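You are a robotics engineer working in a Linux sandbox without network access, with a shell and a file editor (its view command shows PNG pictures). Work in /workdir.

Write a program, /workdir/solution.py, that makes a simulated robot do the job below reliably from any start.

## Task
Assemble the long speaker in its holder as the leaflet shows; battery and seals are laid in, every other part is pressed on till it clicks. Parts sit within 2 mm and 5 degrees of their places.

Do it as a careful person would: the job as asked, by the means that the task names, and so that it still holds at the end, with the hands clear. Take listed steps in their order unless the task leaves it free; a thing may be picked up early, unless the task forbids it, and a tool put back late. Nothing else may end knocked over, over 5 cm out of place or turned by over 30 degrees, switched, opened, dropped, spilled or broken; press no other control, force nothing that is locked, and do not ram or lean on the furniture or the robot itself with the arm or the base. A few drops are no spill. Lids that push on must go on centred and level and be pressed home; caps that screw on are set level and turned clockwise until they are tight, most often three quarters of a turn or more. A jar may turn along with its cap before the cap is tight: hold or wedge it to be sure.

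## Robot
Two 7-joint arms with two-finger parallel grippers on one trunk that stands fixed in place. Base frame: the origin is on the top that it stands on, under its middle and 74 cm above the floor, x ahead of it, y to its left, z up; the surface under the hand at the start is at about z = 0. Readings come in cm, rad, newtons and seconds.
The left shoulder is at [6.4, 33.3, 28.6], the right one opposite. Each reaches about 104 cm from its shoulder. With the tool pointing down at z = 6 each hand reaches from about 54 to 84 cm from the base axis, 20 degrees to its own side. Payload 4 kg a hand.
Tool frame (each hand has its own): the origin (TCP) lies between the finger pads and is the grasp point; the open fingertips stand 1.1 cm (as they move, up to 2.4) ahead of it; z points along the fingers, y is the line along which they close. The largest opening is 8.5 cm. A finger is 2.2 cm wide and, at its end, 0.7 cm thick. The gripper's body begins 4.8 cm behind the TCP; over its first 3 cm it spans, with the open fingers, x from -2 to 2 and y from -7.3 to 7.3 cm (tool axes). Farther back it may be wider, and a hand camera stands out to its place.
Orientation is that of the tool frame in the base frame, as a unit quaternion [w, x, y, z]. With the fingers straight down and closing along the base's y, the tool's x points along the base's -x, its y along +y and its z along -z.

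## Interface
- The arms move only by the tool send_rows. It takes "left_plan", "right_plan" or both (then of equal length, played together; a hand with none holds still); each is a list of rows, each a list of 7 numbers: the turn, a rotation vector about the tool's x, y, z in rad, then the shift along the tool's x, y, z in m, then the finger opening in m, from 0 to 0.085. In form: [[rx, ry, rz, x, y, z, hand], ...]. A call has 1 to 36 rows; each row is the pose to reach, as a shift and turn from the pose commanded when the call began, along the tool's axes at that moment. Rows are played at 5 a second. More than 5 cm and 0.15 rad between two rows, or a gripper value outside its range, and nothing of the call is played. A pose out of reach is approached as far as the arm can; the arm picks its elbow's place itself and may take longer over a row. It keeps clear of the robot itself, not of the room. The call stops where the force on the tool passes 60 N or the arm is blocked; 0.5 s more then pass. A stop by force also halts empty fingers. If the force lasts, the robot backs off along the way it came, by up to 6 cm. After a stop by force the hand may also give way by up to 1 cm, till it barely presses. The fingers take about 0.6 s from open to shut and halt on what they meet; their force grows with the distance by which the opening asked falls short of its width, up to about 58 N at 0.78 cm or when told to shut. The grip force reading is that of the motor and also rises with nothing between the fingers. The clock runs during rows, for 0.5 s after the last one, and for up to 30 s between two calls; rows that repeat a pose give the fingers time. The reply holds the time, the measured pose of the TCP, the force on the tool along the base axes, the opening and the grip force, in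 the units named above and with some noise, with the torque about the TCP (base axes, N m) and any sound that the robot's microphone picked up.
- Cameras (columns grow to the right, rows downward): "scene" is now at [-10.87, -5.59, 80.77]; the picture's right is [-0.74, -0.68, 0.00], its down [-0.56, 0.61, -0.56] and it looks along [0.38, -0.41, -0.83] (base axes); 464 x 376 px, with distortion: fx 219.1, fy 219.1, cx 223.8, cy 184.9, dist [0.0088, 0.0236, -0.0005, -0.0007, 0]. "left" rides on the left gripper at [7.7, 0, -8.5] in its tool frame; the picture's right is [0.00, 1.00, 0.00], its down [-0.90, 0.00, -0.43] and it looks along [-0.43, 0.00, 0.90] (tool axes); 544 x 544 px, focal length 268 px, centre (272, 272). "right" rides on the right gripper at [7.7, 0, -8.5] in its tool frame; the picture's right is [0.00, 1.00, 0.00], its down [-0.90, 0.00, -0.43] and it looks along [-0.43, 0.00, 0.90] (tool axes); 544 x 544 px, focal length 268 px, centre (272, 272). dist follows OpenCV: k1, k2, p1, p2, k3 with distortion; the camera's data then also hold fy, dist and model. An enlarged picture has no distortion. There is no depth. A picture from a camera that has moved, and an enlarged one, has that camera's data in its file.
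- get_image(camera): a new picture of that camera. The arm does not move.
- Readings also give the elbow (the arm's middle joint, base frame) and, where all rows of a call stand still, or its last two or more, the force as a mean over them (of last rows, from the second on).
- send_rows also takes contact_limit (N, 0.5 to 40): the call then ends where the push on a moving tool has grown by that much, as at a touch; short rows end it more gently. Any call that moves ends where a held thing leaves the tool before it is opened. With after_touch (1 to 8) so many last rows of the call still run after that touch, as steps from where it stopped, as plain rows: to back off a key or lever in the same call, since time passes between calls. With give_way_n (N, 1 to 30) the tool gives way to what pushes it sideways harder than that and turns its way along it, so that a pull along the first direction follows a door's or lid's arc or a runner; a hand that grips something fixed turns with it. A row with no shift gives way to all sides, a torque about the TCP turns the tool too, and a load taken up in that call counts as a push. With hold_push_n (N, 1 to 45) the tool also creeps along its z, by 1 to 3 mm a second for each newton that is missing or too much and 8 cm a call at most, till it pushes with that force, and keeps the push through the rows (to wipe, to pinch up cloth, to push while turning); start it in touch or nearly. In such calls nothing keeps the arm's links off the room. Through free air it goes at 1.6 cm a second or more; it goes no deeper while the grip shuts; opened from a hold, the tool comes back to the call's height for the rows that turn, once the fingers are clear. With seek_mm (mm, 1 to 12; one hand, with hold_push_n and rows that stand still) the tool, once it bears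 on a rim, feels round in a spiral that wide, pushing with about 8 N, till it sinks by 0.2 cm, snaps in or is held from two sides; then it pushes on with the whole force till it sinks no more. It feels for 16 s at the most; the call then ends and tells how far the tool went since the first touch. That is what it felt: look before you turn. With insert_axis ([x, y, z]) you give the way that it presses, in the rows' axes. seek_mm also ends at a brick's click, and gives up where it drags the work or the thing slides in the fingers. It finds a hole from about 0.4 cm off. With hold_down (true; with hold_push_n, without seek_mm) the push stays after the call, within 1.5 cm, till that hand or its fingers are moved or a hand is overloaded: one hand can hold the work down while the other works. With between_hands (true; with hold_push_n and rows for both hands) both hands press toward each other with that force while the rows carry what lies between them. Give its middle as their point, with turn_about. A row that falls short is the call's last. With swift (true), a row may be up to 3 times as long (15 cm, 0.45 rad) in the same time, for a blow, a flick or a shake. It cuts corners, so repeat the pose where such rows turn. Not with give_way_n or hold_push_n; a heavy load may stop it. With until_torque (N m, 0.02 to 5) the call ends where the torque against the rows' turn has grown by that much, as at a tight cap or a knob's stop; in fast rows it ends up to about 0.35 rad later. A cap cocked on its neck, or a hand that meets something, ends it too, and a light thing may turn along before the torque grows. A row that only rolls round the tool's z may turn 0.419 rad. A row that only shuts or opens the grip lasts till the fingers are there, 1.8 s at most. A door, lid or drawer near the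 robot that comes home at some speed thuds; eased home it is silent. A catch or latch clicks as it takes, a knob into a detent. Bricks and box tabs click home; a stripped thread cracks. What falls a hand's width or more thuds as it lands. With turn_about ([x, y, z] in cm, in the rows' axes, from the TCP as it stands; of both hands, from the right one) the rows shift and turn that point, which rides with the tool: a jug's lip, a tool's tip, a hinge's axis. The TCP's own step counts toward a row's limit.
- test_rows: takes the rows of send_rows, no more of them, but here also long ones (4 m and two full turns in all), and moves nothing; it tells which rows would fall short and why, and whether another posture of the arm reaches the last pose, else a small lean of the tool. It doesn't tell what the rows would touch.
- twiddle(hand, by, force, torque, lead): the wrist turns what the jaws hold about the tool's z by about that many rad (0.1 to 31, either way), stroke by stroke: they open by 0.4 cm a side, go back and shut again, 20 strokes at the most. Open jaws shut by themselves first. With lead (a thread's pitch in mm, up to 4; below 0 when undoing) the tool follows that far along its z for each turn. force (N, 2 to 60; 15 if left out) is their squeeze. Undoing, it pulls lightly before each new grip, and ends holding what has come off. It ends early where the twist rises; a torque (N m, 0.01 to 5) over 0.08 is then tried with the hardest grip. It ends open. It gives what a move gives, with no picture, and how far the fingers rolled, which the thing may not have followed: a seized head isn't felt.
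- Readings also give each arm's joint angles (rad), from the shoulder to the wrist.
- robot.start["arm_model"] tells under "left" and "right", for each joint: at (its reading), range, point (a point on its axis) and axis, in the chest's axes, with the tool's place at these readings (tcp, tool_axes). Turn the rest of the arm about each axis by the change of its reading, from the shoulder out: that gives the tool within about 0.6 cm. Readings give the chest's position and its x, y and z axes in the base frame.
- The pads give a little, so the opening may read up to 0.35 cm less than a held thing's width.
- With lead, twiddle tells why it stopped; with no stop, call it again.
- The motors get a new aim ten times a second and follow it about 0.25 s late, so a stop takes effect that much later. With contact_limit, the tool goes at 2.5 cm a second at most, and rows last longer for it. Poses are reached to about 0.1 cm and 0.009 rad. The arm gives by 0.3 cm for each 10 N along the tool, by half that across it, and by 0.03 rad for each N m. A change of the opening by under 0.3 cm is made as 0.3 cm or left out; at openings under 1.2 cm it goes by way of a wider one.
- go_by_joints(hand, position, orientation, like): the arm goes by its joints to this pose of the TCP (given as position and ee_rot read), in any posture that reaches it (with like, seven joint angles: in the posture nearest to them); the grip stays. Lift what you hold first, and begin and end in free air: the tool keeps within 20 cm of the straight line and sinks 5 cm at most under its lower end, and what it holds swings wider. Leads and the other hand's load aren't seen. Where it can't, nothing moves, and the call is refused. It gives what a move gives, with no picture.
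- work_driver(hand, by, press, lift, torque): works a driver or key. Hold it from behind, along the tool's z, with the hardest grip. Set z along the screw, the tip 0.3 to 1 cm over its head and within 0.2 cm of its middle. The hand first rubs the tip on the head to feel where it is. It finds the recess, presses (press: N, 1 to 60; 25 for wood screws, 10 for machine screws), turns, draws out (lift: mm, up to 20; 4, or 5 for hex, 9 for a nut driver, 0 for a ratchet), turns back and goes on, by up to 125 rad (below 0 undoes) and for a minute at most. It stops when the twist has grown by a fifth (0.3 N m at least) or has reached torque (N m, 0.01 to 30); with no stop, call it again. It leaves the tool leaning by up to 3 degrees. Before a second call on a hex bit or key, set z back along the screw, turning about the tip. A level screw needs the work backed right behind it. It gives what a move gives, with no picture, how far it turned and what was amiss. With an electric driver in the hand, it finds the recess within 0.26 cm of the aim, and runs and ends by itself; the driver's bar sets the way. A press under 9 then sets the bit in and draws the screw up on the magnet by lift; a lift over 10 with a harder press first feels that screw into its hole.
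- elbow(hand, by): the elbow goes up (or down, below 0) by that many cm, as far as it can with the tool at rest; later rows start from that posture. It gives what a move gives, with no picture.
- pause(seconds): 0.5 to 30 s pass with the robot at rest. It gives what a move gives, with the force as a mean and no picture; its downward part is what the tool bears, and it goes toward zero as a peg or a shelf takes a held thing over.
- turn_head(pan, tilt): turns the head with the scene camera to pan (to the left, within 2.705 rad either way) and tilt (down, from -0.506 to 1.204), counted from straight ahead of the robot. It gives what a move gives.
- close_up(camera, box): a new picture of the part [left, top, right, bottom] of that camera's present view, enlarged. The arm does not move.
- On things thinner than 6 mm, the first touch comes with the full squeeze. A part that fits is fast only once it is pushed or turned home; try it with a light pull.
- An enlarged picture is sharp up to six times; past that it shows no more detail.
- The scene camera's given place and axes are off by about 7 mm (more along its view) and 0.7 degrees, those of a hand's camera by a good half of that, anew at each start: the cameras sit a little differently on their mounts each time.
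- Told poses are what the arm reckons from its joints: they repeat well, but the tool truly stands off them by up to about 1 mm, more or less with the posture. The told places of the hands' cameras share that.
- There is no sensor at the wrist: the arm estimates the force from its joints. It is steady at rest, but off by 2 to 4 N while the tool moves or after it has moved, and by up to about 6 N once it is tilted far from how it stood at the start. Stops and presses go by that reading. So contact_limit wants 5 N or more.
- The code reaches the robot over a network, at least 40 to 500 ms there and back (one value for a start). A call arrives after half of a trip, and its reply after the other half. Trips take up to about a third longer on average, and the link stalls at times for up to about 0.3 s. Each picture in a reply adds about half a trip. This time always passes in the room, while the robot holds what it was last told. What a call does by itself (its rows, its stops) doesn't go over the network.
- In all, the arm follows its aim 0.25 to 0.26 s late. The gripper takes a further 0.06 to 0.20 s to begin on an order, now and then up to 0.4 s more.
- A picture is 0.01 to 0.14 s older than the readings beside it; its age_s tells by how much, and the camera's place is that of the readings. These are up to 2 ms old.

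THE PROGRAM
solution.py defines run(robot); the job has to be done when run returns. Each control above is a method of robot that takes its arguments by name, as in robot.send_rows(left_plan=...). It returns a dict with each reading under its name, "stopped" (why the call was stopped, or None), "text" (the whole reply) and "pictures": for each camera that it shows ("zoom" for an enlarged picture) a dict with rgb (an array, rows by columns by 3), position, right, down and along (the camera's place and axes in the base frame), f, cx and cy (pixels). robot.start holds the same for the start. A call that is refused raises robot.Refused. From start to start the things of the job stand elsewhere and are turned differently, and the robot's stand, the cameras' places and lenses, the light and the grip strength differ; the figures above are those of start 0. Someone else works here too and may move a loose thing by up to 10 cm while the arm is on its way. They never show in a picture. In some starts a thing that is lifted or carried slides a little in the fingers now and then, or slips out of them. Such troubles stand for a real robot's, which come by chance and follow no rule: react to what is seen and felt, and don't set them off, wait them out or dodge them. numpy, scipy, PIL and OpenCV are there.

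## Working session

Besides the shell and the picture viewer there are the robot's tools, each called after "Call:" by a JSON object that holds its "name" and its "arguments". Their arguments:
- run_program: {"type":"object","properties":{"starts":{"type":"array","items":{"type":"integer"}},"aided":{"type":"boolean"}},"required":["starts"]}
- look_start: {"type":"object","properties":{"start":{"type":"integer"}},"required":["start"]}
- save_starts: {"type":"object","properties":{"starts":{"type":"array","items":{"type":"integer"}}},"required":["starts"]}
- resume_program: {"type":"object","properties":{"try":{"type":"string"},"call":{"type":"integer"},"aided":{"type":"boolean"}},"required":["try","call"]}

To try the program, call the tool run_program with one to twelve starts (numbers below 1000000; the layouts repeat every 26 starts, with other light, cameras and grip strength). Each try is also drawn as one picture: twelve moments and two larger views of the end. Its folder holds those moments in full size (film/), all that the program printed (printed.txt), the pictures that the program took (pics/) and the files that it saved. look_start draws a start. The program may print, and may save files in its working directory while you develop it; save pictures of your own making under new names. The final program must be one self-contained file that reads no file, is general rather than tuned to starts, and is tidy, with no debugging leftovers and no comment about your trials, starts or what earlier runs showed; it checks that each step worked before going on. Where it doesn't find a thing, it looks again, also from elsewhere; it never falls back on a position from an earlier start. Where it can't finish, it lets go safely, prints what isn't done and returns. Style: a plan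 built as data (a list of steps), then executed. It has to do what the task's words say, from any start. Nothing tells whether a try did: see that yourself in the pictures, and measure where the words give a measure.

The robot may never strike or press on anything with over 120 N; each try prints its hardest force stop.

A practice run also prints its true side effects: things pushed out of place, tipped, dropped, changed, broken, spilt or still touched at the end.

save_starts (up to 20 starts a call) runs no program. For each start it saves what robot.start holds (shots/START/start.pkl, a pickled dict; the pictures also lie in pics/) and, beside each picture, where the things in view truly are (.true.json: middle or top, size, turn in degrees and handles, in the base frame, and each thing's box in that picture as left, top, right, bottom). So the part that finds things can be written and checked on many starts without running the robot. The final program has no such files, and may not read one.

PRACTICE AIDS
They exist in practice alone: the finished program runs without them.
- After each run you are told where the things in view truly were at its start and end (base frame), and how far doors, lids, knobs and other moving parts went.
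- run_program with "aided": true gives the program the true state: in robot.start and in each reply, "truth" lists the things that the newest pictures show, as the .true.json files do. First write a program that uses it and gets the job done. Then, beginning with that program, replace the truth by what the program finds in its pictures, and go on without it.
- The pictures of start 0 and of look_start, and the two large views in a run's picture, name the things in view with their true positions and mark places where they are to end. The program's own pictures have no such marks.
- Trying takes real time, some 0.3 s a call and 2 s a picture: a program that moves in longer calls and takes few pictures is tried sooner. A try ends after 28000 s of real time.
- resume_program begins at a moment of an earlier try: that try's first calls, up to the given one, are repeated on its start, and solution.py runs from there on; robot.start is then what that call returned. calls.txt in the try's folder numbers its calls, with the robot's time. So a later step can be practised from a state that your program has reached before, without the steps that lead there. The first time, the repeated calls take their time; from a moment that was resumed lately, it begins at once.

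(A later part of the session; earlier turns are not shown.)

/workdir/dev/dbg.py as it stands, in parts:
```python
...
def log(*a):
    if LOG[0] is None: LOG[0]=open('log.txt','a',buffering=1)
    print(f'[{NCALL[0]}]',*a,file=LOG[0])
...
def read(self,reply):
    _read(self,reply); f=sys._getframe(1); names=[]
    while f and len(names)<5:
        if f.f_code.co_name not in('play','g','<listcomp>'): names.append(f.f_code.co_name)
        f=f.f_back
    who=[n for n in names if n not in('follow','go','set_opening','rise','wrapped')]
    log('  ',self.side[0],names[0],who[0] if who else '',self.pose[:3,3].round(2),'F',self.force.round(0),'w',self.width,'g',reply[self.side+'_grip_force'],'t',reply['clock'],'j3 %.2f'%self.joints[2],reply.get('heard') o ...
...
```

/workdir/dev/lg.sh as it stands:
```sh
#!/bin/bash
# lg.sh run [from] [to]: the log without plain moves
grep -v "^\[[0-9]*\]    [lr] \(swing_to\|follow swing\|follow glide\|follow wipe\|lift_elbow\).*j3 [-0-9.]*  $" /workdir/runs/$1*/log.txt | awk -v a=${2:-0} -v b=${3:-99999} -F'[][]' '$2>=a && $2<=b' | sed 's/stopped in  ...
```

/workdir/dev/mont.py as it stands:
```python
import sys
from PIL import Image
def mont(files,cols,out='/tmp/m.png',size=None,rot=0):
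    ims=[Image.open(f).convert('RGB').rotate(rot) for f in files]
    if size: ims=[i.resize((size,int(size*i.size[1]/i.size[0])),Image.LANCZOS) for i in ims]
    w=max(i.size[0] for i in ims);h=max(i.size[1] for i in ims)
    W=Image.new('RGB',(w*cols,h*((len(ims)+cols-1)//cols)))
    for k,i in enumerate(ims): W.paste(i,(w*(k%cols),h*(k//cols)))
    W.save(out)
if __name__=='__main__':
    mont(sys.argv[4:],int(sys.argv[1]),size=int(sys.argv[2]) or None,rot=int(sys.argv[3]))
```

```bash
cd /workdir && W=110 dev/lg.sh 052_start66 172 207 | grep -v "FI[TN]"; W=110 dev/lg.sh 052_start69 195 223 | grep -v "FI[TN]";  W=110 dev/lg.sh 052_start54 142 174 | grep -v "FI[TN]"
```

```text
[172] r follow press_home [ 28.91 -45.09 10.38] F [ 1. -1. -1.] w 0.0 g 45.6 t 296.6 j3 -0.12 
[172] PERFORM module real 449
[172] INSTALL module
[172] choose took 0.8
[172] INSPECT module [ 35.7 -17.6 0.5] tilt 0 right lean 5 w 1.4 low 0.03 gcost 0.0 cost 4.1 close [-0.97 -0.2
[177] LOCATE 044_inspect_module match 0.67 [ 0.124 0.133 0.006 0. -0.001 0.053] at [ 35.53 -17.48 0.01] 107
[178] r follow take [ 35.56 -17.35 4.06] F [ 0. -0. -0.] w 2.09 g 0.1 t 311.1 j3 -0.06 
[179] r follow take [ 35.53 -17.4 2.56] F [ 1. -0. 0.] w 2.09 g 0.0 t 312.6 j3 -0.07 
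[180] r set_opening take [ 35.57 -17.36 2.64] F [-1. -0. 1.] w 1.41 g 34.1 t 313.7 j3 -0.07 
[182] r follow fetch [ 35.53 -17.28 4.13] F [ 0. -0. -2.] w 1.41 g 33.4 t 315.3 j3 -0.04 
[188] LOWER [ 29.05 -42.37 4.48]
[189] r follow lower [ 29.07 -42.35 9.78] F [-0. -0. 0.] w 1.41 g 32.0 t 328.4 j3 0.75 
[190] r follow lower [ 29.05 -42.35 6.71] F [1. 0. 1.] w 1.41 g 31.7 t 330.2 j3 0.60 
[191] r follow lower [ 29.06 -42.33 4.86] F [ 1. -0. 2.] w 1.41 g 32.2 t 333.9 j3 0.50 TOUCH
[192] r lower lower [ 29.05 -42.36 4.82] F [-0. 1. 8.] w 1.41 g 32.3 t 335.6 j3 0.51 
[193] r lower lower [ 29.07 -42.37 4.83] F [-2. 2. 8.] w 1.41 g 32.3 t 337.4 j3 0.52 
[194] r lower lower [ 29.05 -42.36 4.82] F [-1. 1. 10.] w 1.41 g 31.8 t 339.1 j3 0.51 
[195] r lower lower [ 29.02 -42.38 4.83] F [0. 3. 8.] w 1.41 g 31.8 t 340.9 j3 0.51 
[196] r lower lower [ 29.06 -42.36 4.83] F [-0. 2. 8.] w 1.41 g 32.1 t 342.6 j3 0.51 
[197] r lower lower [ 29.1 -42.37 4.82] F [-1. 2. 7.] w 1.41 g 32.2 t 344.4 j3 0.52 
[198] r lower lower [ 29.02 -42.32 4.75] F [1. 4. 7.] w 1.41 g 32.4 t 346.1 j3 0.50 snap 
[199] r lower lower [ 29. -42.3 4.78] F [0. 5. 8.] w 1.41 g 31.1 t 347.9 j3 0.50 
[200] r lower lower [ 29.02 -42.31 4.8 ] F [-1. 4. 8.] w 1.41 g 30.6 t 349.6 j3 0.51 
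[201] r lower lower [ 29.12 -42.35 4.87] F [-3. 4. 10.] w 1.22 g 17.7 t 351.4 j3 0.52 
[202] r lower lower [ 29.03 -42.35 4.87] F [-0. 5. 9.] w 1.22 g 16.4 t 353.1 j3 0.52 
[203] r lower lower [ 29.02 -42.35 4.87] F [ 1. 5. 11.] w 1.22 g 17.0 t 354.9 j3 0.52 
[203] TROUBLE it does not go in
[203] RECOVER 
[204] r set_opening free_hand [ 29.02 -42.34 4.87] F [ 1. -1. 1.] w 1.52 g 0.0 t 356.2 j3 0.52 
[205] r follow free_hand [ 28.95 -42.53 9.25] F [-0. -2. -1.] w 1.52 g 0.0 t 358.8 j3 0.74 
[205] INSTALL module IN SEAT
[205] PERFORM baffle real 516
[205] INSTALL baffle
[205] choose took 5.6
[205] INSPECT baffle [ 39.6 -33.9 0.8] tilt 0 right lean 0 w 5.6 low 0.45 gcost 0.0 cost 0.2 close [0.99 0.14 
[195] LOCATE 043_inspect_module match 0.69 [ 0.155 -0.012 -0.006 0. 0.001 -0.023] at [ 34.56 -17.62 -0.01] 53
[196] r follow take [ 34.56 -17.58 4.01] F [1. 0. 2.] w 2.08 g 0.0 t 394.3 j3 -0.08 
[197] r follow take [ 34.59 -17.5 2.58] F [ 2. -0. 0.] w 2.08 g 0.1 t 396.0 j3 -0.07 
[198] r set_opening take [ 34.6 -17.49 2.59] F [ 2. -0. 0.] w 1.4 g 20.3 t 397.4 j3 -0.07 
[200] r follow fetch [ 34.64 -17.57 4.11] F [ 3. -1. -0.] w 1.4 g 20.6 t 399.4 j3 -0.08 
[208] LOWER [ 29.03 -42.35 4.53]
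[209] r follow lower [ 29.03 -42.31 9.74] F [-0. 1. -0.] w 1.4 g 19.3 t 418.6 j3 0.55 
[210] r follow lower [ 29.01 -42.37 6.67] F [-0. 0. 0.] w 1.4 g 19.5 t 420.5 j3 0.46 
[211] r follow lower [ 29.02 -42.32 4.91] F [ 1. -0. 2.] w 1.4 g 19.7 t 424.3 j3 0.39 TOUCH
[212] r lower lower [ 29.14 -42.34 4.88] F [-0. 2. 7.] w 1.4 g 18.8 t 426.3 j3 0.39 
[213] r lower lower [ 29.03 -42.35 4.89] F [2. 2. 7.] w 1.4 g 19.5 t 428.2 j3 0.39 
[214] r lower lower [ 29.03 -42.34 4.89] F [1. 2. 7.] w 1.4 g 19.6 t 430.1 j3 0.39 
[215] r lower lower [ 29.02 -42.35 4.89] F [4. 5. 8.] w 1.4 g 19.3 t 432.1 j3 0.40 
[216] r lower lower [ 29.02 -42.35 4.91] F [4. 4. 8.] w 1.4 g 19.0 t 434.0 j3 0.39 
[217] r lower lower [ 28.98 -42.38 4.92] F [ 4. 4. 10.] w 1.32 g 17.8 t 436.0 j3 0.40 
[218] r lower lower [ 28.96 -42.38 4.93] F [5. 3. 9.] w 1.32 g 17.7 t 437.9 j3 0.40 
[219] r lower lower [ 28.97 -42.38 4.95] F [4. 2. 8.] w 1.32 g 17.5 t 439.9 j3 0.40 
[220] r lower lower [ 28.95 -42.38 4.96] F [7. 2. 8.] w 1.32 g 17.2 t 441.8 j3 0.40 
[221] r lower lower [ 28.95 -42.38 4.95] F [8. 2. 8.] w 1.32 g 17.4 t 443.8 j3 0.40 
[222] r lower lower [ 28.94 -42.38 4.95] F [7. 2. 8.] w 1.32 g 17.1 t 445.8 j3 0.40 
[223] r lower lower [ 28.94 -42.36 4.94] F [8. 0. 8.] w 1.32 g 17.4 t 447.7 j3 0.40 
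[223] TROUBLE it does not go in
[223] RECOVER 
[142] LOCATE 038_inspect_module match 0.78 [-0.173 0.025 -0.034 0.001 -0.001 -0.009] at [ 18.68 -43.56 -0.03] 
[143] r follow take [ 18.94 -43.57 4.14] F [ 0. -1. 0.] w 2.09 g 0.0 t 254.5 j3 -0.24 
[144] r follow take [ 18.95 -43.6 2.71] F [-1. -0. -0.] w 2.09 g 0.0 t 256.1 j3 -0.26 
[145] r set_opening take [ 18.96 -43.61 2.72] F [-1. -0. -0.] w 1.4 g 21.7 t 257.2 j3 -0.26 
[147] r follow fetch [ 18.96 -43.6 4.19] F [ 1. -0. -2.] w 1.4 g 22.1 t 258.7 j3 -0.29 
[159] LOWER [ 29.14 -42.59 4.62]
[160] r follow lower [ 29.11 -42.58 9.86] F [-0. 0. -1.] w 1.4 g 21.1 t 294.9 j3 0.37 
[161] r follow lower [ 29.07 -42.61 6.85] F [-2. -1. -0.] w 1.4 g 21.0 t 296.7 j3 0.35 
[162] r follow lower [ 29.14 -42.52 5.03] F [-1. 1. -0.] w 1.4 g 20.5 t 300.3 j3 0.35 TOUCH
[163] r lower lower [ 29.12 -42.55 5. ] F [1. 3. 9.] w 1.4 g 21.1 t 302.1 j3 0.35 
[164] r lower lower [ 29.13 -42.57 5. ] F [-0. 4. 9.] w 1.4 g 20.4 t 303.8 j3 0.35 
[165] r lower lower [ 29.14 -42.57 5. ] F [-0. 4. 8.] w 1.4 g 21.1 t 305.6 j3 0.35 
[166] r lower lower [ 29.18 -42.55 5. ] F [-2. 3. 8.] w 1.4 g 21.0 t 307.3 j3 0.35 
[167] r lower lower [ 29.14 -42.57 5. ] F [-1. 4. 7.] w 1.4 g 21.1 t 309.1 j3 0.36 
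[168] r lower lower [ 29.11 -42.57 4.99] F [2. 5. 9.] w 1.4 g 21.3 t 310.8 j3 0.36 
[169] r lower lower [ 29.09 -42.56 5. ] F [3. 5. 8.] w 1.4 g 21.1 t 312.6 j3 0.36 
[170] r lower lower [ 29.14 -42.57 4.99] F [0. 5. 8.] w 1.4 g 20.7 t 314.3 j3 0.36 
[171] r lower lower [ 29.15 -42.59 4.99] F [-1. 6. 9.] w 1.4 g 20.6 t 316.1 j3 0.36 
[172] r lower lower [ 29.2 -42.57 4.99] F [-3. 4. 8.] w 1.4 g 20.9 t 317.9 j3 0.36 
[173] r lower lower [ 29.11 -42.59 4.99] F [0. 7. 8.] w 1.4 g 21.3 t 319.6 j3 0.37 
[174] r lower lower [ 29.1 -42.59 4.99] F [1. 7. 7.] w 1.4 g 21.1 t 321.4 j3 0.37 
[174] TROUBLE it does not go in
[174] RECOVER 
```

```bash
cd /workdir && cat > dev/stat2.py <<'E'
# stat2.py STEP seatz runs... : heights of the touches against pick height + seat height
import sys,re,glob
import numpy as np
step=sys.argv[1]; seat=float(sys.argv[2])
num=r'\[\s*([-\d.]+)\s+([-\d.]+)\s+([-\d.]+)\s*\]'
for pat in sys.argv[3:]:
  for d in sorted(glob.glob(f'runs/{pat}*')):
    try: L=open(d+'/log.txt').read().splitlines()
    except: continue
    on=False; cur=None; out=[]; hold=('?',); pick=0; sz=0; lz=0
    for l in L:
        if 'PERFORM' in l: on=f'PERFORM {step} real' in l
        if not on: continue
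        m=re.search(r'INSPECT .*? (left|right) lean (-?\d+)',l)
        if m: hold=m.groups()
        m=re.search(r'set_opening take '+num,l)
        if m: pick=float(m.group(3))
        m=re.search(r'(LOCATE|RECOG).* at '+num,l)
        if m: lz=float(m.group(4))
        m=re.search(r'sight_shell_shell.* at '+num,l)
        if m: sh=[float(x) for x in m.groups()]
        m=re.search(r'LOWER '+num,l)
        if m: cur=dict(hold=hold,goal=list(map(float,m.groups())),pick=pick,sh=sh,lz=lz,z=[],F=[],press=[],end='');out.append(cur)
        m=re.search(r'follow lower '+num,l)
        if m and cur and 'TOUCH' in l: cur['z'].append(round(float(m.group(3))-pick-seat,2))
        m=re.search(r'press press '+num+' F '+num,l)
        if m and cur and not cur['F']: cur['F']=m.groups()[3:]
        m=re.search(r'follow press_home '+num,l)
        if m and cur and 'TOUCH' in l: cur['press'].append(float(m.group(3)))
        if cur and 'TROUBLE' in l: cur['end']+=l.split('TROUBLE')[1]
        if cur and 'snap' in l: cur['end']+=' snap@'+re.search(num,l).group(3)
    for c in out: print(d[5:],*c['hold'],'goal-pick %.2f'%(c['goal'][2]-c['pick']-seat),'shell',c['sh'],'touch',c['z'],c['F'],c['end'][:40])
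E
python dev/stat2.py module 1.96 045 048 051 052
```

```text
045_start39 right 0 goal-pick -0.02 shell [28.98, -50.05, -0.09] touch [0.2] ('-1.', '0.', '11.')  snap@5.27
048_start41 left 20 goal-pick 0.01 shell [29.13, -39.95, -0.02] touch [] ('-3.', '1.', '7.')  snap@5.29
048_start42 right 0 goal-pick 0.02 shell [19.02, 9.94, -0.04] touch [] ('-1.', '-0.', '8.')  snap@5.34
048_start43 right 5 goal-pick -0.06 shell [29.11, -40.15, -0.09] touch [0.18] ('1.', '0.', '10.')  snap@4.65
048_start47 right -5 goal-pick 0.04 shell [18.98, 9.95, -0.06] touch [0.25] ('-0.', '-1.', '9.')  snap@5.29
048_start49 right -15 goal-pick 0.07 shell [23.95, -39.88, -0.01] touch [0.25] ('0.', '-1.', '10.')  snap@4.73
048_start58 right -5 goal-pick 0.03 shell [19.02, -10.15, -0.05] touch [0.24] ('-1.', '2.', '12.')  snap@5.31
051_start60 right -5 goal-pick -0.02 shell [19.0, -10.03, -0.05] touch [0.17] ('-1.', '0.', '10.')  snap@4.62
051_start61 right 0 goal-pick 0.06 shell [29.0, -49.81, -0.04] touch [0.2] ('0.', '1.', '10.')  snap@5.3
051_start63 right -10 goal-pick 0.10 shell [28.93, -39.9, -0.0] touch [0.23] ('0.', '0.', '12.')  snap@5.31
051_start64 left -20 goal-pick 0.04 shell [29.01, -40.01, 0.01] touch [0.44] ('-2.', '2.', '5.')  snap@4.68
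051_start67 left 20 goal-pick -0.03 shell [29.06, -39.86, -0.05] touch [0.42] ('-0.', '1.', '6.')  snap@5.26
051_start75 right -15 goal-pick -0.01 shell [24.01, -39.94, -0.03] touch [0.44] []  it does not go in
051_start75 right 15 goal-pick -0.04 shell [24.03, -40.06, -0.07] touch [0.18] ('-0.', '0.', '10.')  snap@5.44
052_start52 right -5 goal-pick -0.02 shell [28.86, -39.96, -0.05] touch [0.21] ('-0.', '-0.', '10.')  snap@5.29
052_start54 right 20 goal-pick -0.06 shell [29.15, -40.11, -0.06] touch [0.35] []  it does not go in
052_start54 right 5 goal-pick 0.00 shell [29.08, -40.11, -0.06] touch [0.45, 0.17] ('-1.', '2.', '9.')  snap@5.28
052_start55 right -5 goal-pick 0.07 shell [28.94, -39.88, -0.03] touch [0.26] ('2.', '1.', '13.')  snap@5.31
052_start56 right -5 goal-pick -0.09 shell [29.05, -39.81, -0.14] touch [0.48, 0.2, 0.06] ('1.', '2.', '14.')  it does not click it is not to be found
052_start57 right -5 goal-pick -0.01 shell [18.99, -10.03, -0.05] touch [0.46, 0.16] ('-1.', '-0.', '11.')  snap@5.29
052_start59 right 25 goal-pick -0.09 shell [28.88, -50.07, -0.11] touch [0.14] ('-2.', '3.', '9.')  snap@5.3
052_start62 right -5 goal-pick 0.09 shell [28.98, -39.88, -0.01] touch [0.21] ('0.', '-0.', '12.')  snap@5.32
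052_start65 right 0 goal-pick 0.02 shell [29.04, -50.05, -0.03] touch [0.46, 0.17] ('-1.', '0.', '8.')  snap@4.48
052_start66 right 5 goal-pick -0.12 shell [29.06, -40.16, -0.08] touch [0.26] []  snap@4.75 it does not go in
052_start68 right 0 goal-pick 0.00 shell [18.89, 9.84, -0.05] touch [0.16] ('-1.', '-2.', '9.')  snap@5.3
052_start69 right 5 goal-pick -0.02 shell [29.0, -40.04, -0.07] touch [0.36] []  it does not go in it is not between the
052_start69 right 5 goal-pick -0.09 shell [29.0, -40.07, -0.08] touch [0.47, 0.18] ('-0.', '0.', '11.')  snap@5.29
```

```bash
cd /workdir && awk '/PERFORM board/{p=1} p' runs/052_start53/log.txt | grep -v "swing_to\|follow swing" | sed 's/stopped in row [0-9]* ([a-z]* hand): //; s/  */ /g' | cut -c1-150 | head -60
```

```text
[124] PERFORM board real 339
[124] INSTALL board
[124] choose took 1.5
[124] INSPECT board [ 41.2 -18. 2.2] tilt 0 right lean 0 w 1.6 low 0.96 gcost 0.0 cost 0.9 close [ 0.22 -0.97 0. ]
[128] LOCATE 036_inspect_board match 0.72 [-0.034 0.006 -0.033 -0. -0.001 0.001] at [ 41.2 -18.01 -0.03] 13
[129] r follow take [ 41.32 -18.01 7.25] F [ 1. -1. 0.] w 2.38 g 0.0 t 219.4 j3 -0.01 
[130] r follow take [ 41.35 -17.94 3.38] F [ 2. -0. 0.] w 2.38 g 0.1 t 222.2 j3 -0.01 
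[131] r set_opening take [ 41.47 -17.93 3.41] F [ 2. -1. 1.] w 1.58 g 21.4 t 223.4 j3 -0.01 
[132] FIT sight_held match 0.59 [-0.071 0.016 -0.006 -0.001 -0.001 0. ]
[132] FIND 037_sight_held_board match 0.60 [-0.098 0.021 -0.041 -0.002 -0. -0. ] at [ 41.1 -18.01 -0.04] 13
[133] r follow fetch [ 41.46 -17.95 4.95] F [ 1. -0. 0.] w 1.58 g 20.7 t 225.2 j3 -0.01 
[134] r follow glide [ 34.48 -33.08 9.94] F [ 1. -0. -0.] w 1.58 g 21.5 t 230.3 j3 -0.31 
[135] r follow glide [ 34.47 -33.04 9.93] F [ 1. -0. -0.] w 1.58 g 21.8 t 231.2 j3 -0.31 
[136] r follow glide [ 28.95 -44.75 10.11] F [-0. 0. 1.] w 1.12 g 0.0 t 234.8 j3 -0.55 the held thing left the tool
[136] TROUBLE it is not between the fingers
[136] RECOVER 
[137] r set_opening free_hand [ 28.94 -44.74 10.09] F [-0. 0. 1.] w 1.44 g 0.0 t 235.8 j3 -0.55 
[138] r follow free_hand [ 28.89 -44.77 14.64] F [1. 0. 1.] w 1.44 g 0.0 t 238.4 j3 -0.64 
[142] r set_opening sight_seat [ 28.81 -44.98 10.32] F [2. 0. 1.] w 8.53 g 0.0 t 247.4 j3 0.00 
[143] FIND 038_sight_shell_shell match 0.75 [-0.026 0.05 -0.091 0.001 -0. 0.003] at [ 28.88 -39.97 -0.09] -90
[144] FIND 039_sight_seat_board match 0.21 [ 0.096 -0.089 0.109 0.053 -0.025 0.008] at [ 28.81 -44.87 1.82] -89
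[144] SEAT aside inf above inf
[152] ROUND 040_round right [ 28. -48. 38.]
[152] FIND 041_align_shell match 0.70 [-0.03 0.085 -0.006 -0. -0. -0.001] at [ 28.96 -39.94 -0.01] -90
[152] seen board 0.37@44.5,-39.6,-0.0 0.17@46.3,-41.6,-0.0 0.15@45.6,-41.5,0.0 0.14@50.7,-15.8,0.0
[153] RECOG 042_recognise_board match 0.00 at [ 27.66 -44.48 1.4 ] 0
[153] IDENT 043_identify_board match 0.00 at [ 28.96 -42.17 3.58] up [-0.18 -0.97 -0.17] tilt 100 13s
[154] RECOG 044_recognise_board match 0.18 at [ 30.02 -50.36 -0. ] 79
[154] IDENT 045_identify_board match 0.00 at [ 31.83 -46.51 4.31] up [ 1. -0. 0.] tilt 90 13s
[155] RECOG 046_recognise_board match 0.10 at [ 33.41 -33.38 0. ] 169
[155] IDENT 047_identify_board match 0.00 at [ 31.84 -42.38 6.68] up [-0.89 0.46 0. ] tilt 90 13s
[156] RECOG 048_recognise_board match 0.00 at [ 26.95 -30.93 1.63] 0
[156] IDENT 049_identify_board match 0.00 at [ 29.15 -36.31 7.43] up [ 0.63 0.76 -0.14] tilt 98 19s
[157] RECOG 050_recognise_board match 0.00 at [ 43.11 -53.02 1.63] 0
[157] IDENT 051_identify_board match 0.00 at [ 41.66 -54.3 3.67] up [-0. 1. 0.] tilt 90 19s
[163] ROUND 052_round right [ 29. -62. 38.]
[163] FIND 053_align_shell match 0.72 [-0.009 0.057 0.001 -0. 0. -0.001] at [ 29.02 -39.93 0. ] -90
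[163] seen board 0.37@42.6,-39.5,-0.0 0.21@52.4,-45.3,0.0 0.20@52.7,-15.6,0.0 0.17@50.8,-75.1,0.0
[164] RECOG 054_recognise_board match 0.00 at [ 29.56 -42.82 1.4 ] 0
[164] IDENT 055_identify_board match 0.00 at [ 28. -43.36 8.29] up [-0.78 0.62 0. ] tilt 90 31s
[165] RECOG 056_recognise_board match 0.06 at [ 24.16 -32.87 0.01] 0
[165] IDENT 057_identify_board match 0.00 at [ 27.6 -42.54 7.47] up [ 0.81 -0.58 0.1 ] tilt 84 41s
[166] RECOG 058_recognise_board match 0.18 at [ 29.43 -50.52 -0. ] 86
[166] IDENT 059_identify_board match 0.00 at [ 27.84 -49.23 9.36] up [0.91 0.05 0.41] tilt 66 41s
[167] seen board 0.30@42.8,-39.4,0.0 0.24@43.0,-35.1,0.0
[167] RECOG 060_recognise_board match 0.29 at [ 42.84 -39.44 0. ] -92
[167] IDENT 061_identify_board match 0.29 at [ 42.84 -39.44 2.18] up [0. 0. 1.] tilt 0 34s
[168] RECOG 062_recognise_board match 0.16 at [ 55.54 -61.83 -0. ] 79
[168] IDENT 063_identify_board match 0.46 at [ 53.17 -56.86 4.16] up [-0.05 -0.82 0.57] tilt 55 36s
[168] INSTALL board
[168] choose took 2.2
[168] INSPECT board [ 53.2 -56.9 4.2] tilt 55 right lean 15 w 0.6 low 4.43 gcost 1.5 cost 10.2 close [-0.03 1. -0. ] -> spot [ 28.9 -60. 0.2] tilt 3
[172] RECOG 064_recognise_board match 0.00 at [ 53.17 -56.86 4.16] 0
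[172] IDENT 065_identify_board match 0.00 at [ 54.77 -52.89 7.48] up [-0.09 -0.99 -0.06] tilt 93 46s
[172] TROUBLE it is no longer where it was
[172] RECOVER 
[173] r set_opening free_hand [ 55.18 -59.69 11.58] F [ 1. -1. 1.] w 5.33 g 0.0 t 413.5 j3 -0.04 
[174] r follow free_hand [ 55.15 -59.68 15.01] F [-1. 0. 0.] w 5.33 g 0.1 t 415.5 j3 -0.05 
[181] ROUND 066_round right [ 51. -63. 20.]
[181] FIND 067_align_shell match 0.71 [ 0.129 0.049 -0.01 0. -0. 0.001] at [ 29.07 -40.06 -0.01] -90
```

```bash
cd /workdir && cat dev/raw.py dev/lab2.py dev/slips.py; python dev/slips.py | tail -40; python dev/mont.py 3 500 0 runs/052_start53/03[89]_*.jpg runs/052_start53/043_*.jpg runs/052_start53/055_*.jpg runs/052_start53/063_*.jpg runs/052_start53/040_*.jpg
```

```text
# raw.py cols size files.pkl... : kept pictures without overlay -> /tmp/m.png
import sys,pickle,cv2,os,numpy as np,glob
from PIL import Image
fs=[]
for k,f in enumerate(sys.argv[3:]):
    f=glob.glob('/workdir/runs/'+f+'*.pkl')[0] if not f.endswith('.pkl') else f
    rgb=cv2.imdecode(pickle.load(open(f,'rb'))['png'],1); Image.fromarray((255*(rgb/255.)**.6).astype(np.uint8)).save(f'/tmp/r{k}.png'); fs.append(f'/tmp/r{k}.png')
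os.system(f'python /workdir/dev/mont.py {sys.argv[1]} {sys.argv[2]} 0 '+' '.join(fs))
import sys,pickle,glob,json,os,time
sys.path.insert(0,'/workdir/dev')
for _f in sorted(glob.glob('/workdir/src/*.py')): exec(compile(open(_f).read(),_f,'exec'))
from PIL import Image
from mont import mont
np.set_printoptions(precision=3,suppress=True,linewidth=200)
def kname(k): return k.name.replace(' ','_')
BYNAME={**{k.name:k for k in KINDS},**{kname(k):k for k in KINDS}}
def load(f): return pickle.load(open(f,'rb'))
def overlay(v,objs,name,gamma=.7,scale=1):
    im=(255*(v.rgb/255.)**gamma).astype(np.uint8); im=cv2.resize(im,None,fx=scale,fy=scale,interpolation=cv2.INTER_CUBIC)
    for sh,T in objs:
        for u in (v.edges(sh,T)[1]+.5)*scale-.5: cv2.circle(im,(int(u[0]*16),int(u[1]*16)),12,(255,0,255),-1,cv2.LINE_AA,4)
    Image.fromarray(im).save(name); return name
def kept(f):
    d=load(f); rgb=d['rgb'] if 'rgb' in d else cv2.imdecode(d['png'],1)
    v=View(dict(rgb=rgb,f=d['f'],cx=d['c'][0],cy=d['c'][1]),d['camera'],[(gripper_shape(round(d.get('width',8.5),1)),d['tool'])] if d.get('tool') is not None else []); v.d=d; return v
def scene_of(d):
    s=Scene(); s.loose=[Part(BYNAME[k],f) for k,f in d["loose"] if k in BYNAME]; s.done=tuple(PLAN[:d['done']]); s.shell=d['shell']; s.bench=d['bench']
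    if s.bench is not None: s.furniture+=[(SURROUNDINGS,s.bench)]+[(LEAFLET,f) for f in d['leaf']]
    return s
def ray(v,u): return v.camera[:3,:3]@np.r_[(np.array(u)-v.centre)/v.focal,1]
def ground(v,u,z=0): r=ray(v,u); return v.eye+r*(z-v.eye[2])/r[2]
def tri(*vu):
    A=0;b=0
    for v,u in vu: r=unit(ray(v,u)); M=np.eye(3)-np.outer(r,r); A=A+M; b=b+M@v.eye
    return np.linalg.solve(A,b)
import re,glob,sys,numpy as np
num=r'\[\s*(-?[\d.]+)\s+(-?[\d.]+)\s+(-?[\d.]+)\s*\]'
picks=0
for f in sorted(glob.glob('/workdir/runs/0*/log.txt')):
    if f.split('/')[-2][:3]<(sys.argv[1] if len(sys.argv)>1 else '035'): continue
    L=open(f).read().split('\n'); shell=None; grip=None; step=''; last=None; drop=False; n=0; out=[]
    for l in L:
        if 'confirm_workplace_holder' in l or 'sight_shell_shell' in l:
            m=re.search('at '+num,l); shell=np.array(m.groups(),float) if m else shell
        if 'PERFORM' in l: step=l.split('PERFORM')[1].split('real')[0].strip()
        if 'DROP' in l: drop=True
        m=re.search(num+r' F .* w ([\d.]+) g ([\d.]+) t ([\d.]+)',l)
        if m:
            last=(np.array(m.groups()[:3],float),float(m[6]),l.split()[2:4])
            if 'set_opening take' in l: grip=last; drop=False; n+=1
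        if 'TROUBLE' in l and ('between the fingers' in l or 'slid' in l or 'slipped' in l) and not drop and grip and shell is not None and last[1]>grip[1]:
            out.append('   %-14s %s dt %.1f moved %.1f  rel shell %s %s'%(step,'slid' if 'slid' in l else 'LOST',last[1]-grip[1],np.linalg.norm((last[0]-grip[0])[:2]),(last[0]-shell).round(1),last[2])); grip=None
    if out: print(f.split('/')[-2],n,'picks'); print('\n'.join(out))
   bass disc      LOST dt 5.7 moved 8.1  rel shell [ -3.  -12.8  11. ] ['follow', 'glide']
044_start37 3 picks
   battery clip   LOST dt 18.3 moved 17.6  rel shell [0.3 3.5 5.6] ['press', 'press']
044_start38 10 picks
   battery clip   LOST dt 13.8 moved 20.6  rel shell [0.1 3.7 7.5] ['follow', 'lower']
045_start40 4 picks
   board          LOST dt 4.8 moved 0.9  rel shell [-3.8 18.8  8.3] ['follow', 'glide']
046_start39 15 picks
                  LOST dt 37.4 moved 7.1  rel shell [-9.7  3.1 18.2] ['swing_to', 'swing_to']
048_start47 17 picks
   second seal    LOST dt 1.7 moved 0.1  rel shell [ -4.9 -24.    4. ] ['follow', 'free_hand']
048_start49 6 picks
   baffle         slid dt 6.6 moved 12.4  rel shell [ 0.  -0.1  9.8] ['follow', 'glide']
050_start48 3 picks
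   battery        LOST dt 5.3 moved 4.3  rel shell [ 2.5 11.2  9.6] ['follow', 'glide']
051_start63 17 picks
   battery        LOST dt 3.6 moved 3.8  rel shell [-18.8  25.8   9. ] ['follow', 'glide']
   second driver  LOST dt 2.1 moved 0.1  rel shell [ 24.6 -26.    5.6] ['follow', 'fetch']
051_start67 18 picks
   board          LOST dt 3.4 moved 2.5  rel shell [ 8.8 16.5  7.6] ['follow', 'glide']
   board          LOST dt 3.2 moved 4.5  rel shell [ -9.2 -16.7   7.5] ['follow', 'glide']
   grille         LOST dt 4.2 moved 6.0  rel shell [  2.4 -18.1   5.9] ['follow', 'glide']
052_start53 6 picks
   board          LOST dt 11.4 moved 29.6  rel shell [ 0.1 -4.8 10.2] ['follow', 'glide']
052_start54 16 picks
   second seal    LOST dt 10.4 moved 32.1  rel shell [ 0.9 -8.2  9.9] ['follow', 'glide']
052_start55 17 picks
   first driver   LOST dt 4.5 moved 7.9  rel shell [ -1.9 -26.6   6.6] ['follow', 'glide']
052_start57 17 picks
   first seal     LOST dt 7.7 moved 11.2  rel shell [-0.3  4.8 10. ] ['follow', 'glide']
   first driver   LOST dt 3.4 moved 3.7  rel shell [10.6 -4.1  9.3] ['follow', 'glide']
052_start59 16 picks
   baffle         LOST dt 4.6 moved 6.8  rel shell [ 5.3  4.4 10.1] ['follow', 'glide']
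   grille         LOST dt 4.6 moved 8.3  rel shell [  7.2 -14.4  10.8] ['follow', 'glide']
052_start66 16 picks
   knob           LOST dt 1.7 moved 0.1  rel shell [-15.3  -7.    4.6] ['follow', 'fetch']
052_start69 22 picks
   board          LOST dt 16.7 moved 32.8  rel shell [ 0.  -5.   7.5] ['follow', 'lower']
   second seal    LOST dt 4.3 moved 4.4  rel shell [ -2.7 -37.3   4.9] ['follow', 'glide']
   second seal    LOST dt 12.4 moved 35.9  rel shell [-1.9 -2.7  9.9] ['follow', 'glide']
```

View /tmp/m.png

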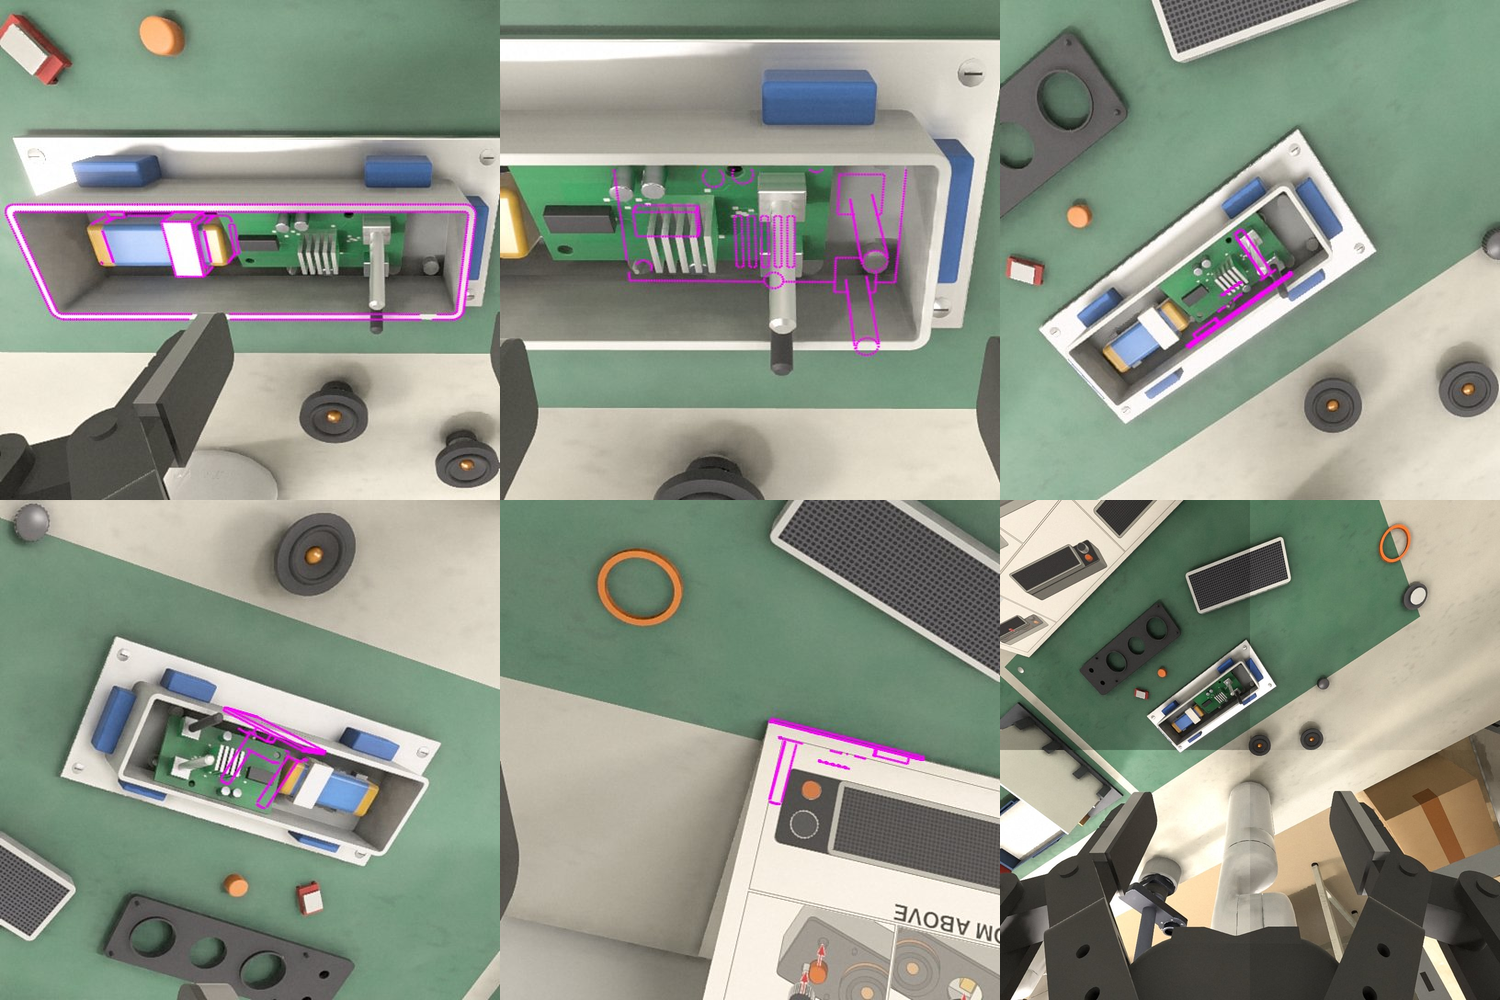

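```bash
cd /workdir && W=130 dev/lg.sh 052_start56 216 262 | grep "IDENT\|ROUND" | head -14; python dev/mont.py 3 450 0 $(ls runs/052_start56/*identify*.jpg | head -6)
```

```text
[223] ROUND 043_round right [ 28. -48. 38.]
[224] IDENT 046_identify_module match 0.00 at [ 29.79 -50.17 3.09] up [ 0. 0. -1.] tilt 180 13s
[225] IDENT 048_identify_module match 0.00 at [ 32.31 -46.88 3.8 ] up [ 0. 0.93 -0.36] tilt 111 17s
[226] IDENT 050_identify_module match 0.00 at [ 29.13 -38.71 3.4 ] up [ 0.56 0.32 -0.76] tilt 139 32s
[227] IDENT 052_identify_module match 0.00 at [ 27.26 -32.62 2.62] up [-0.43 0. -0.9 ] tilt 154 36s
[228] IDENT 054_identify_module match 0.00 at [ 32.34 -34.19 4.15] up [-0.36 0.87 -0.35] tilt 110 27s
[234] ROUND 055_round right [ 29. -62. 38.]
[235] IDENT 058_identify_module match 0.00 at [ 25.87 -34.19 3.44] up [-0.44 -0.08 -0.89] tilt 153 31s
[236] IDENT 060_identify_module match 0.00 at [ 30.94 -45.36 2.8 ] up [ 0.02 -0.22 -0.98] tilt 167 26s
[237] IDENT 062_identify_module match 0.00 at [ 56.04 -71.5 1.25] up [-0.61 0.7 -0.39] tilt 113 11s
[238] IDENT 064_identify_module match 0.00 at [ 53.46 -70.25 0.93] up [0.06 0.77 0.63] tilt 51 23s
[239] IDENT 066_identify_module match 0.00 at [ 31.01 -37.64 3.25] up [-0.48 0.76 -0.45] tilt 116 27s
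[246] ROUND 067_round right [ 32. -25. 38.]
[247] IDENT 070_identify_module match 0.00 at [ 27.2 -34.26 2.71] up [-0.33 -0.17 -0.93] tilt 158 30s
```

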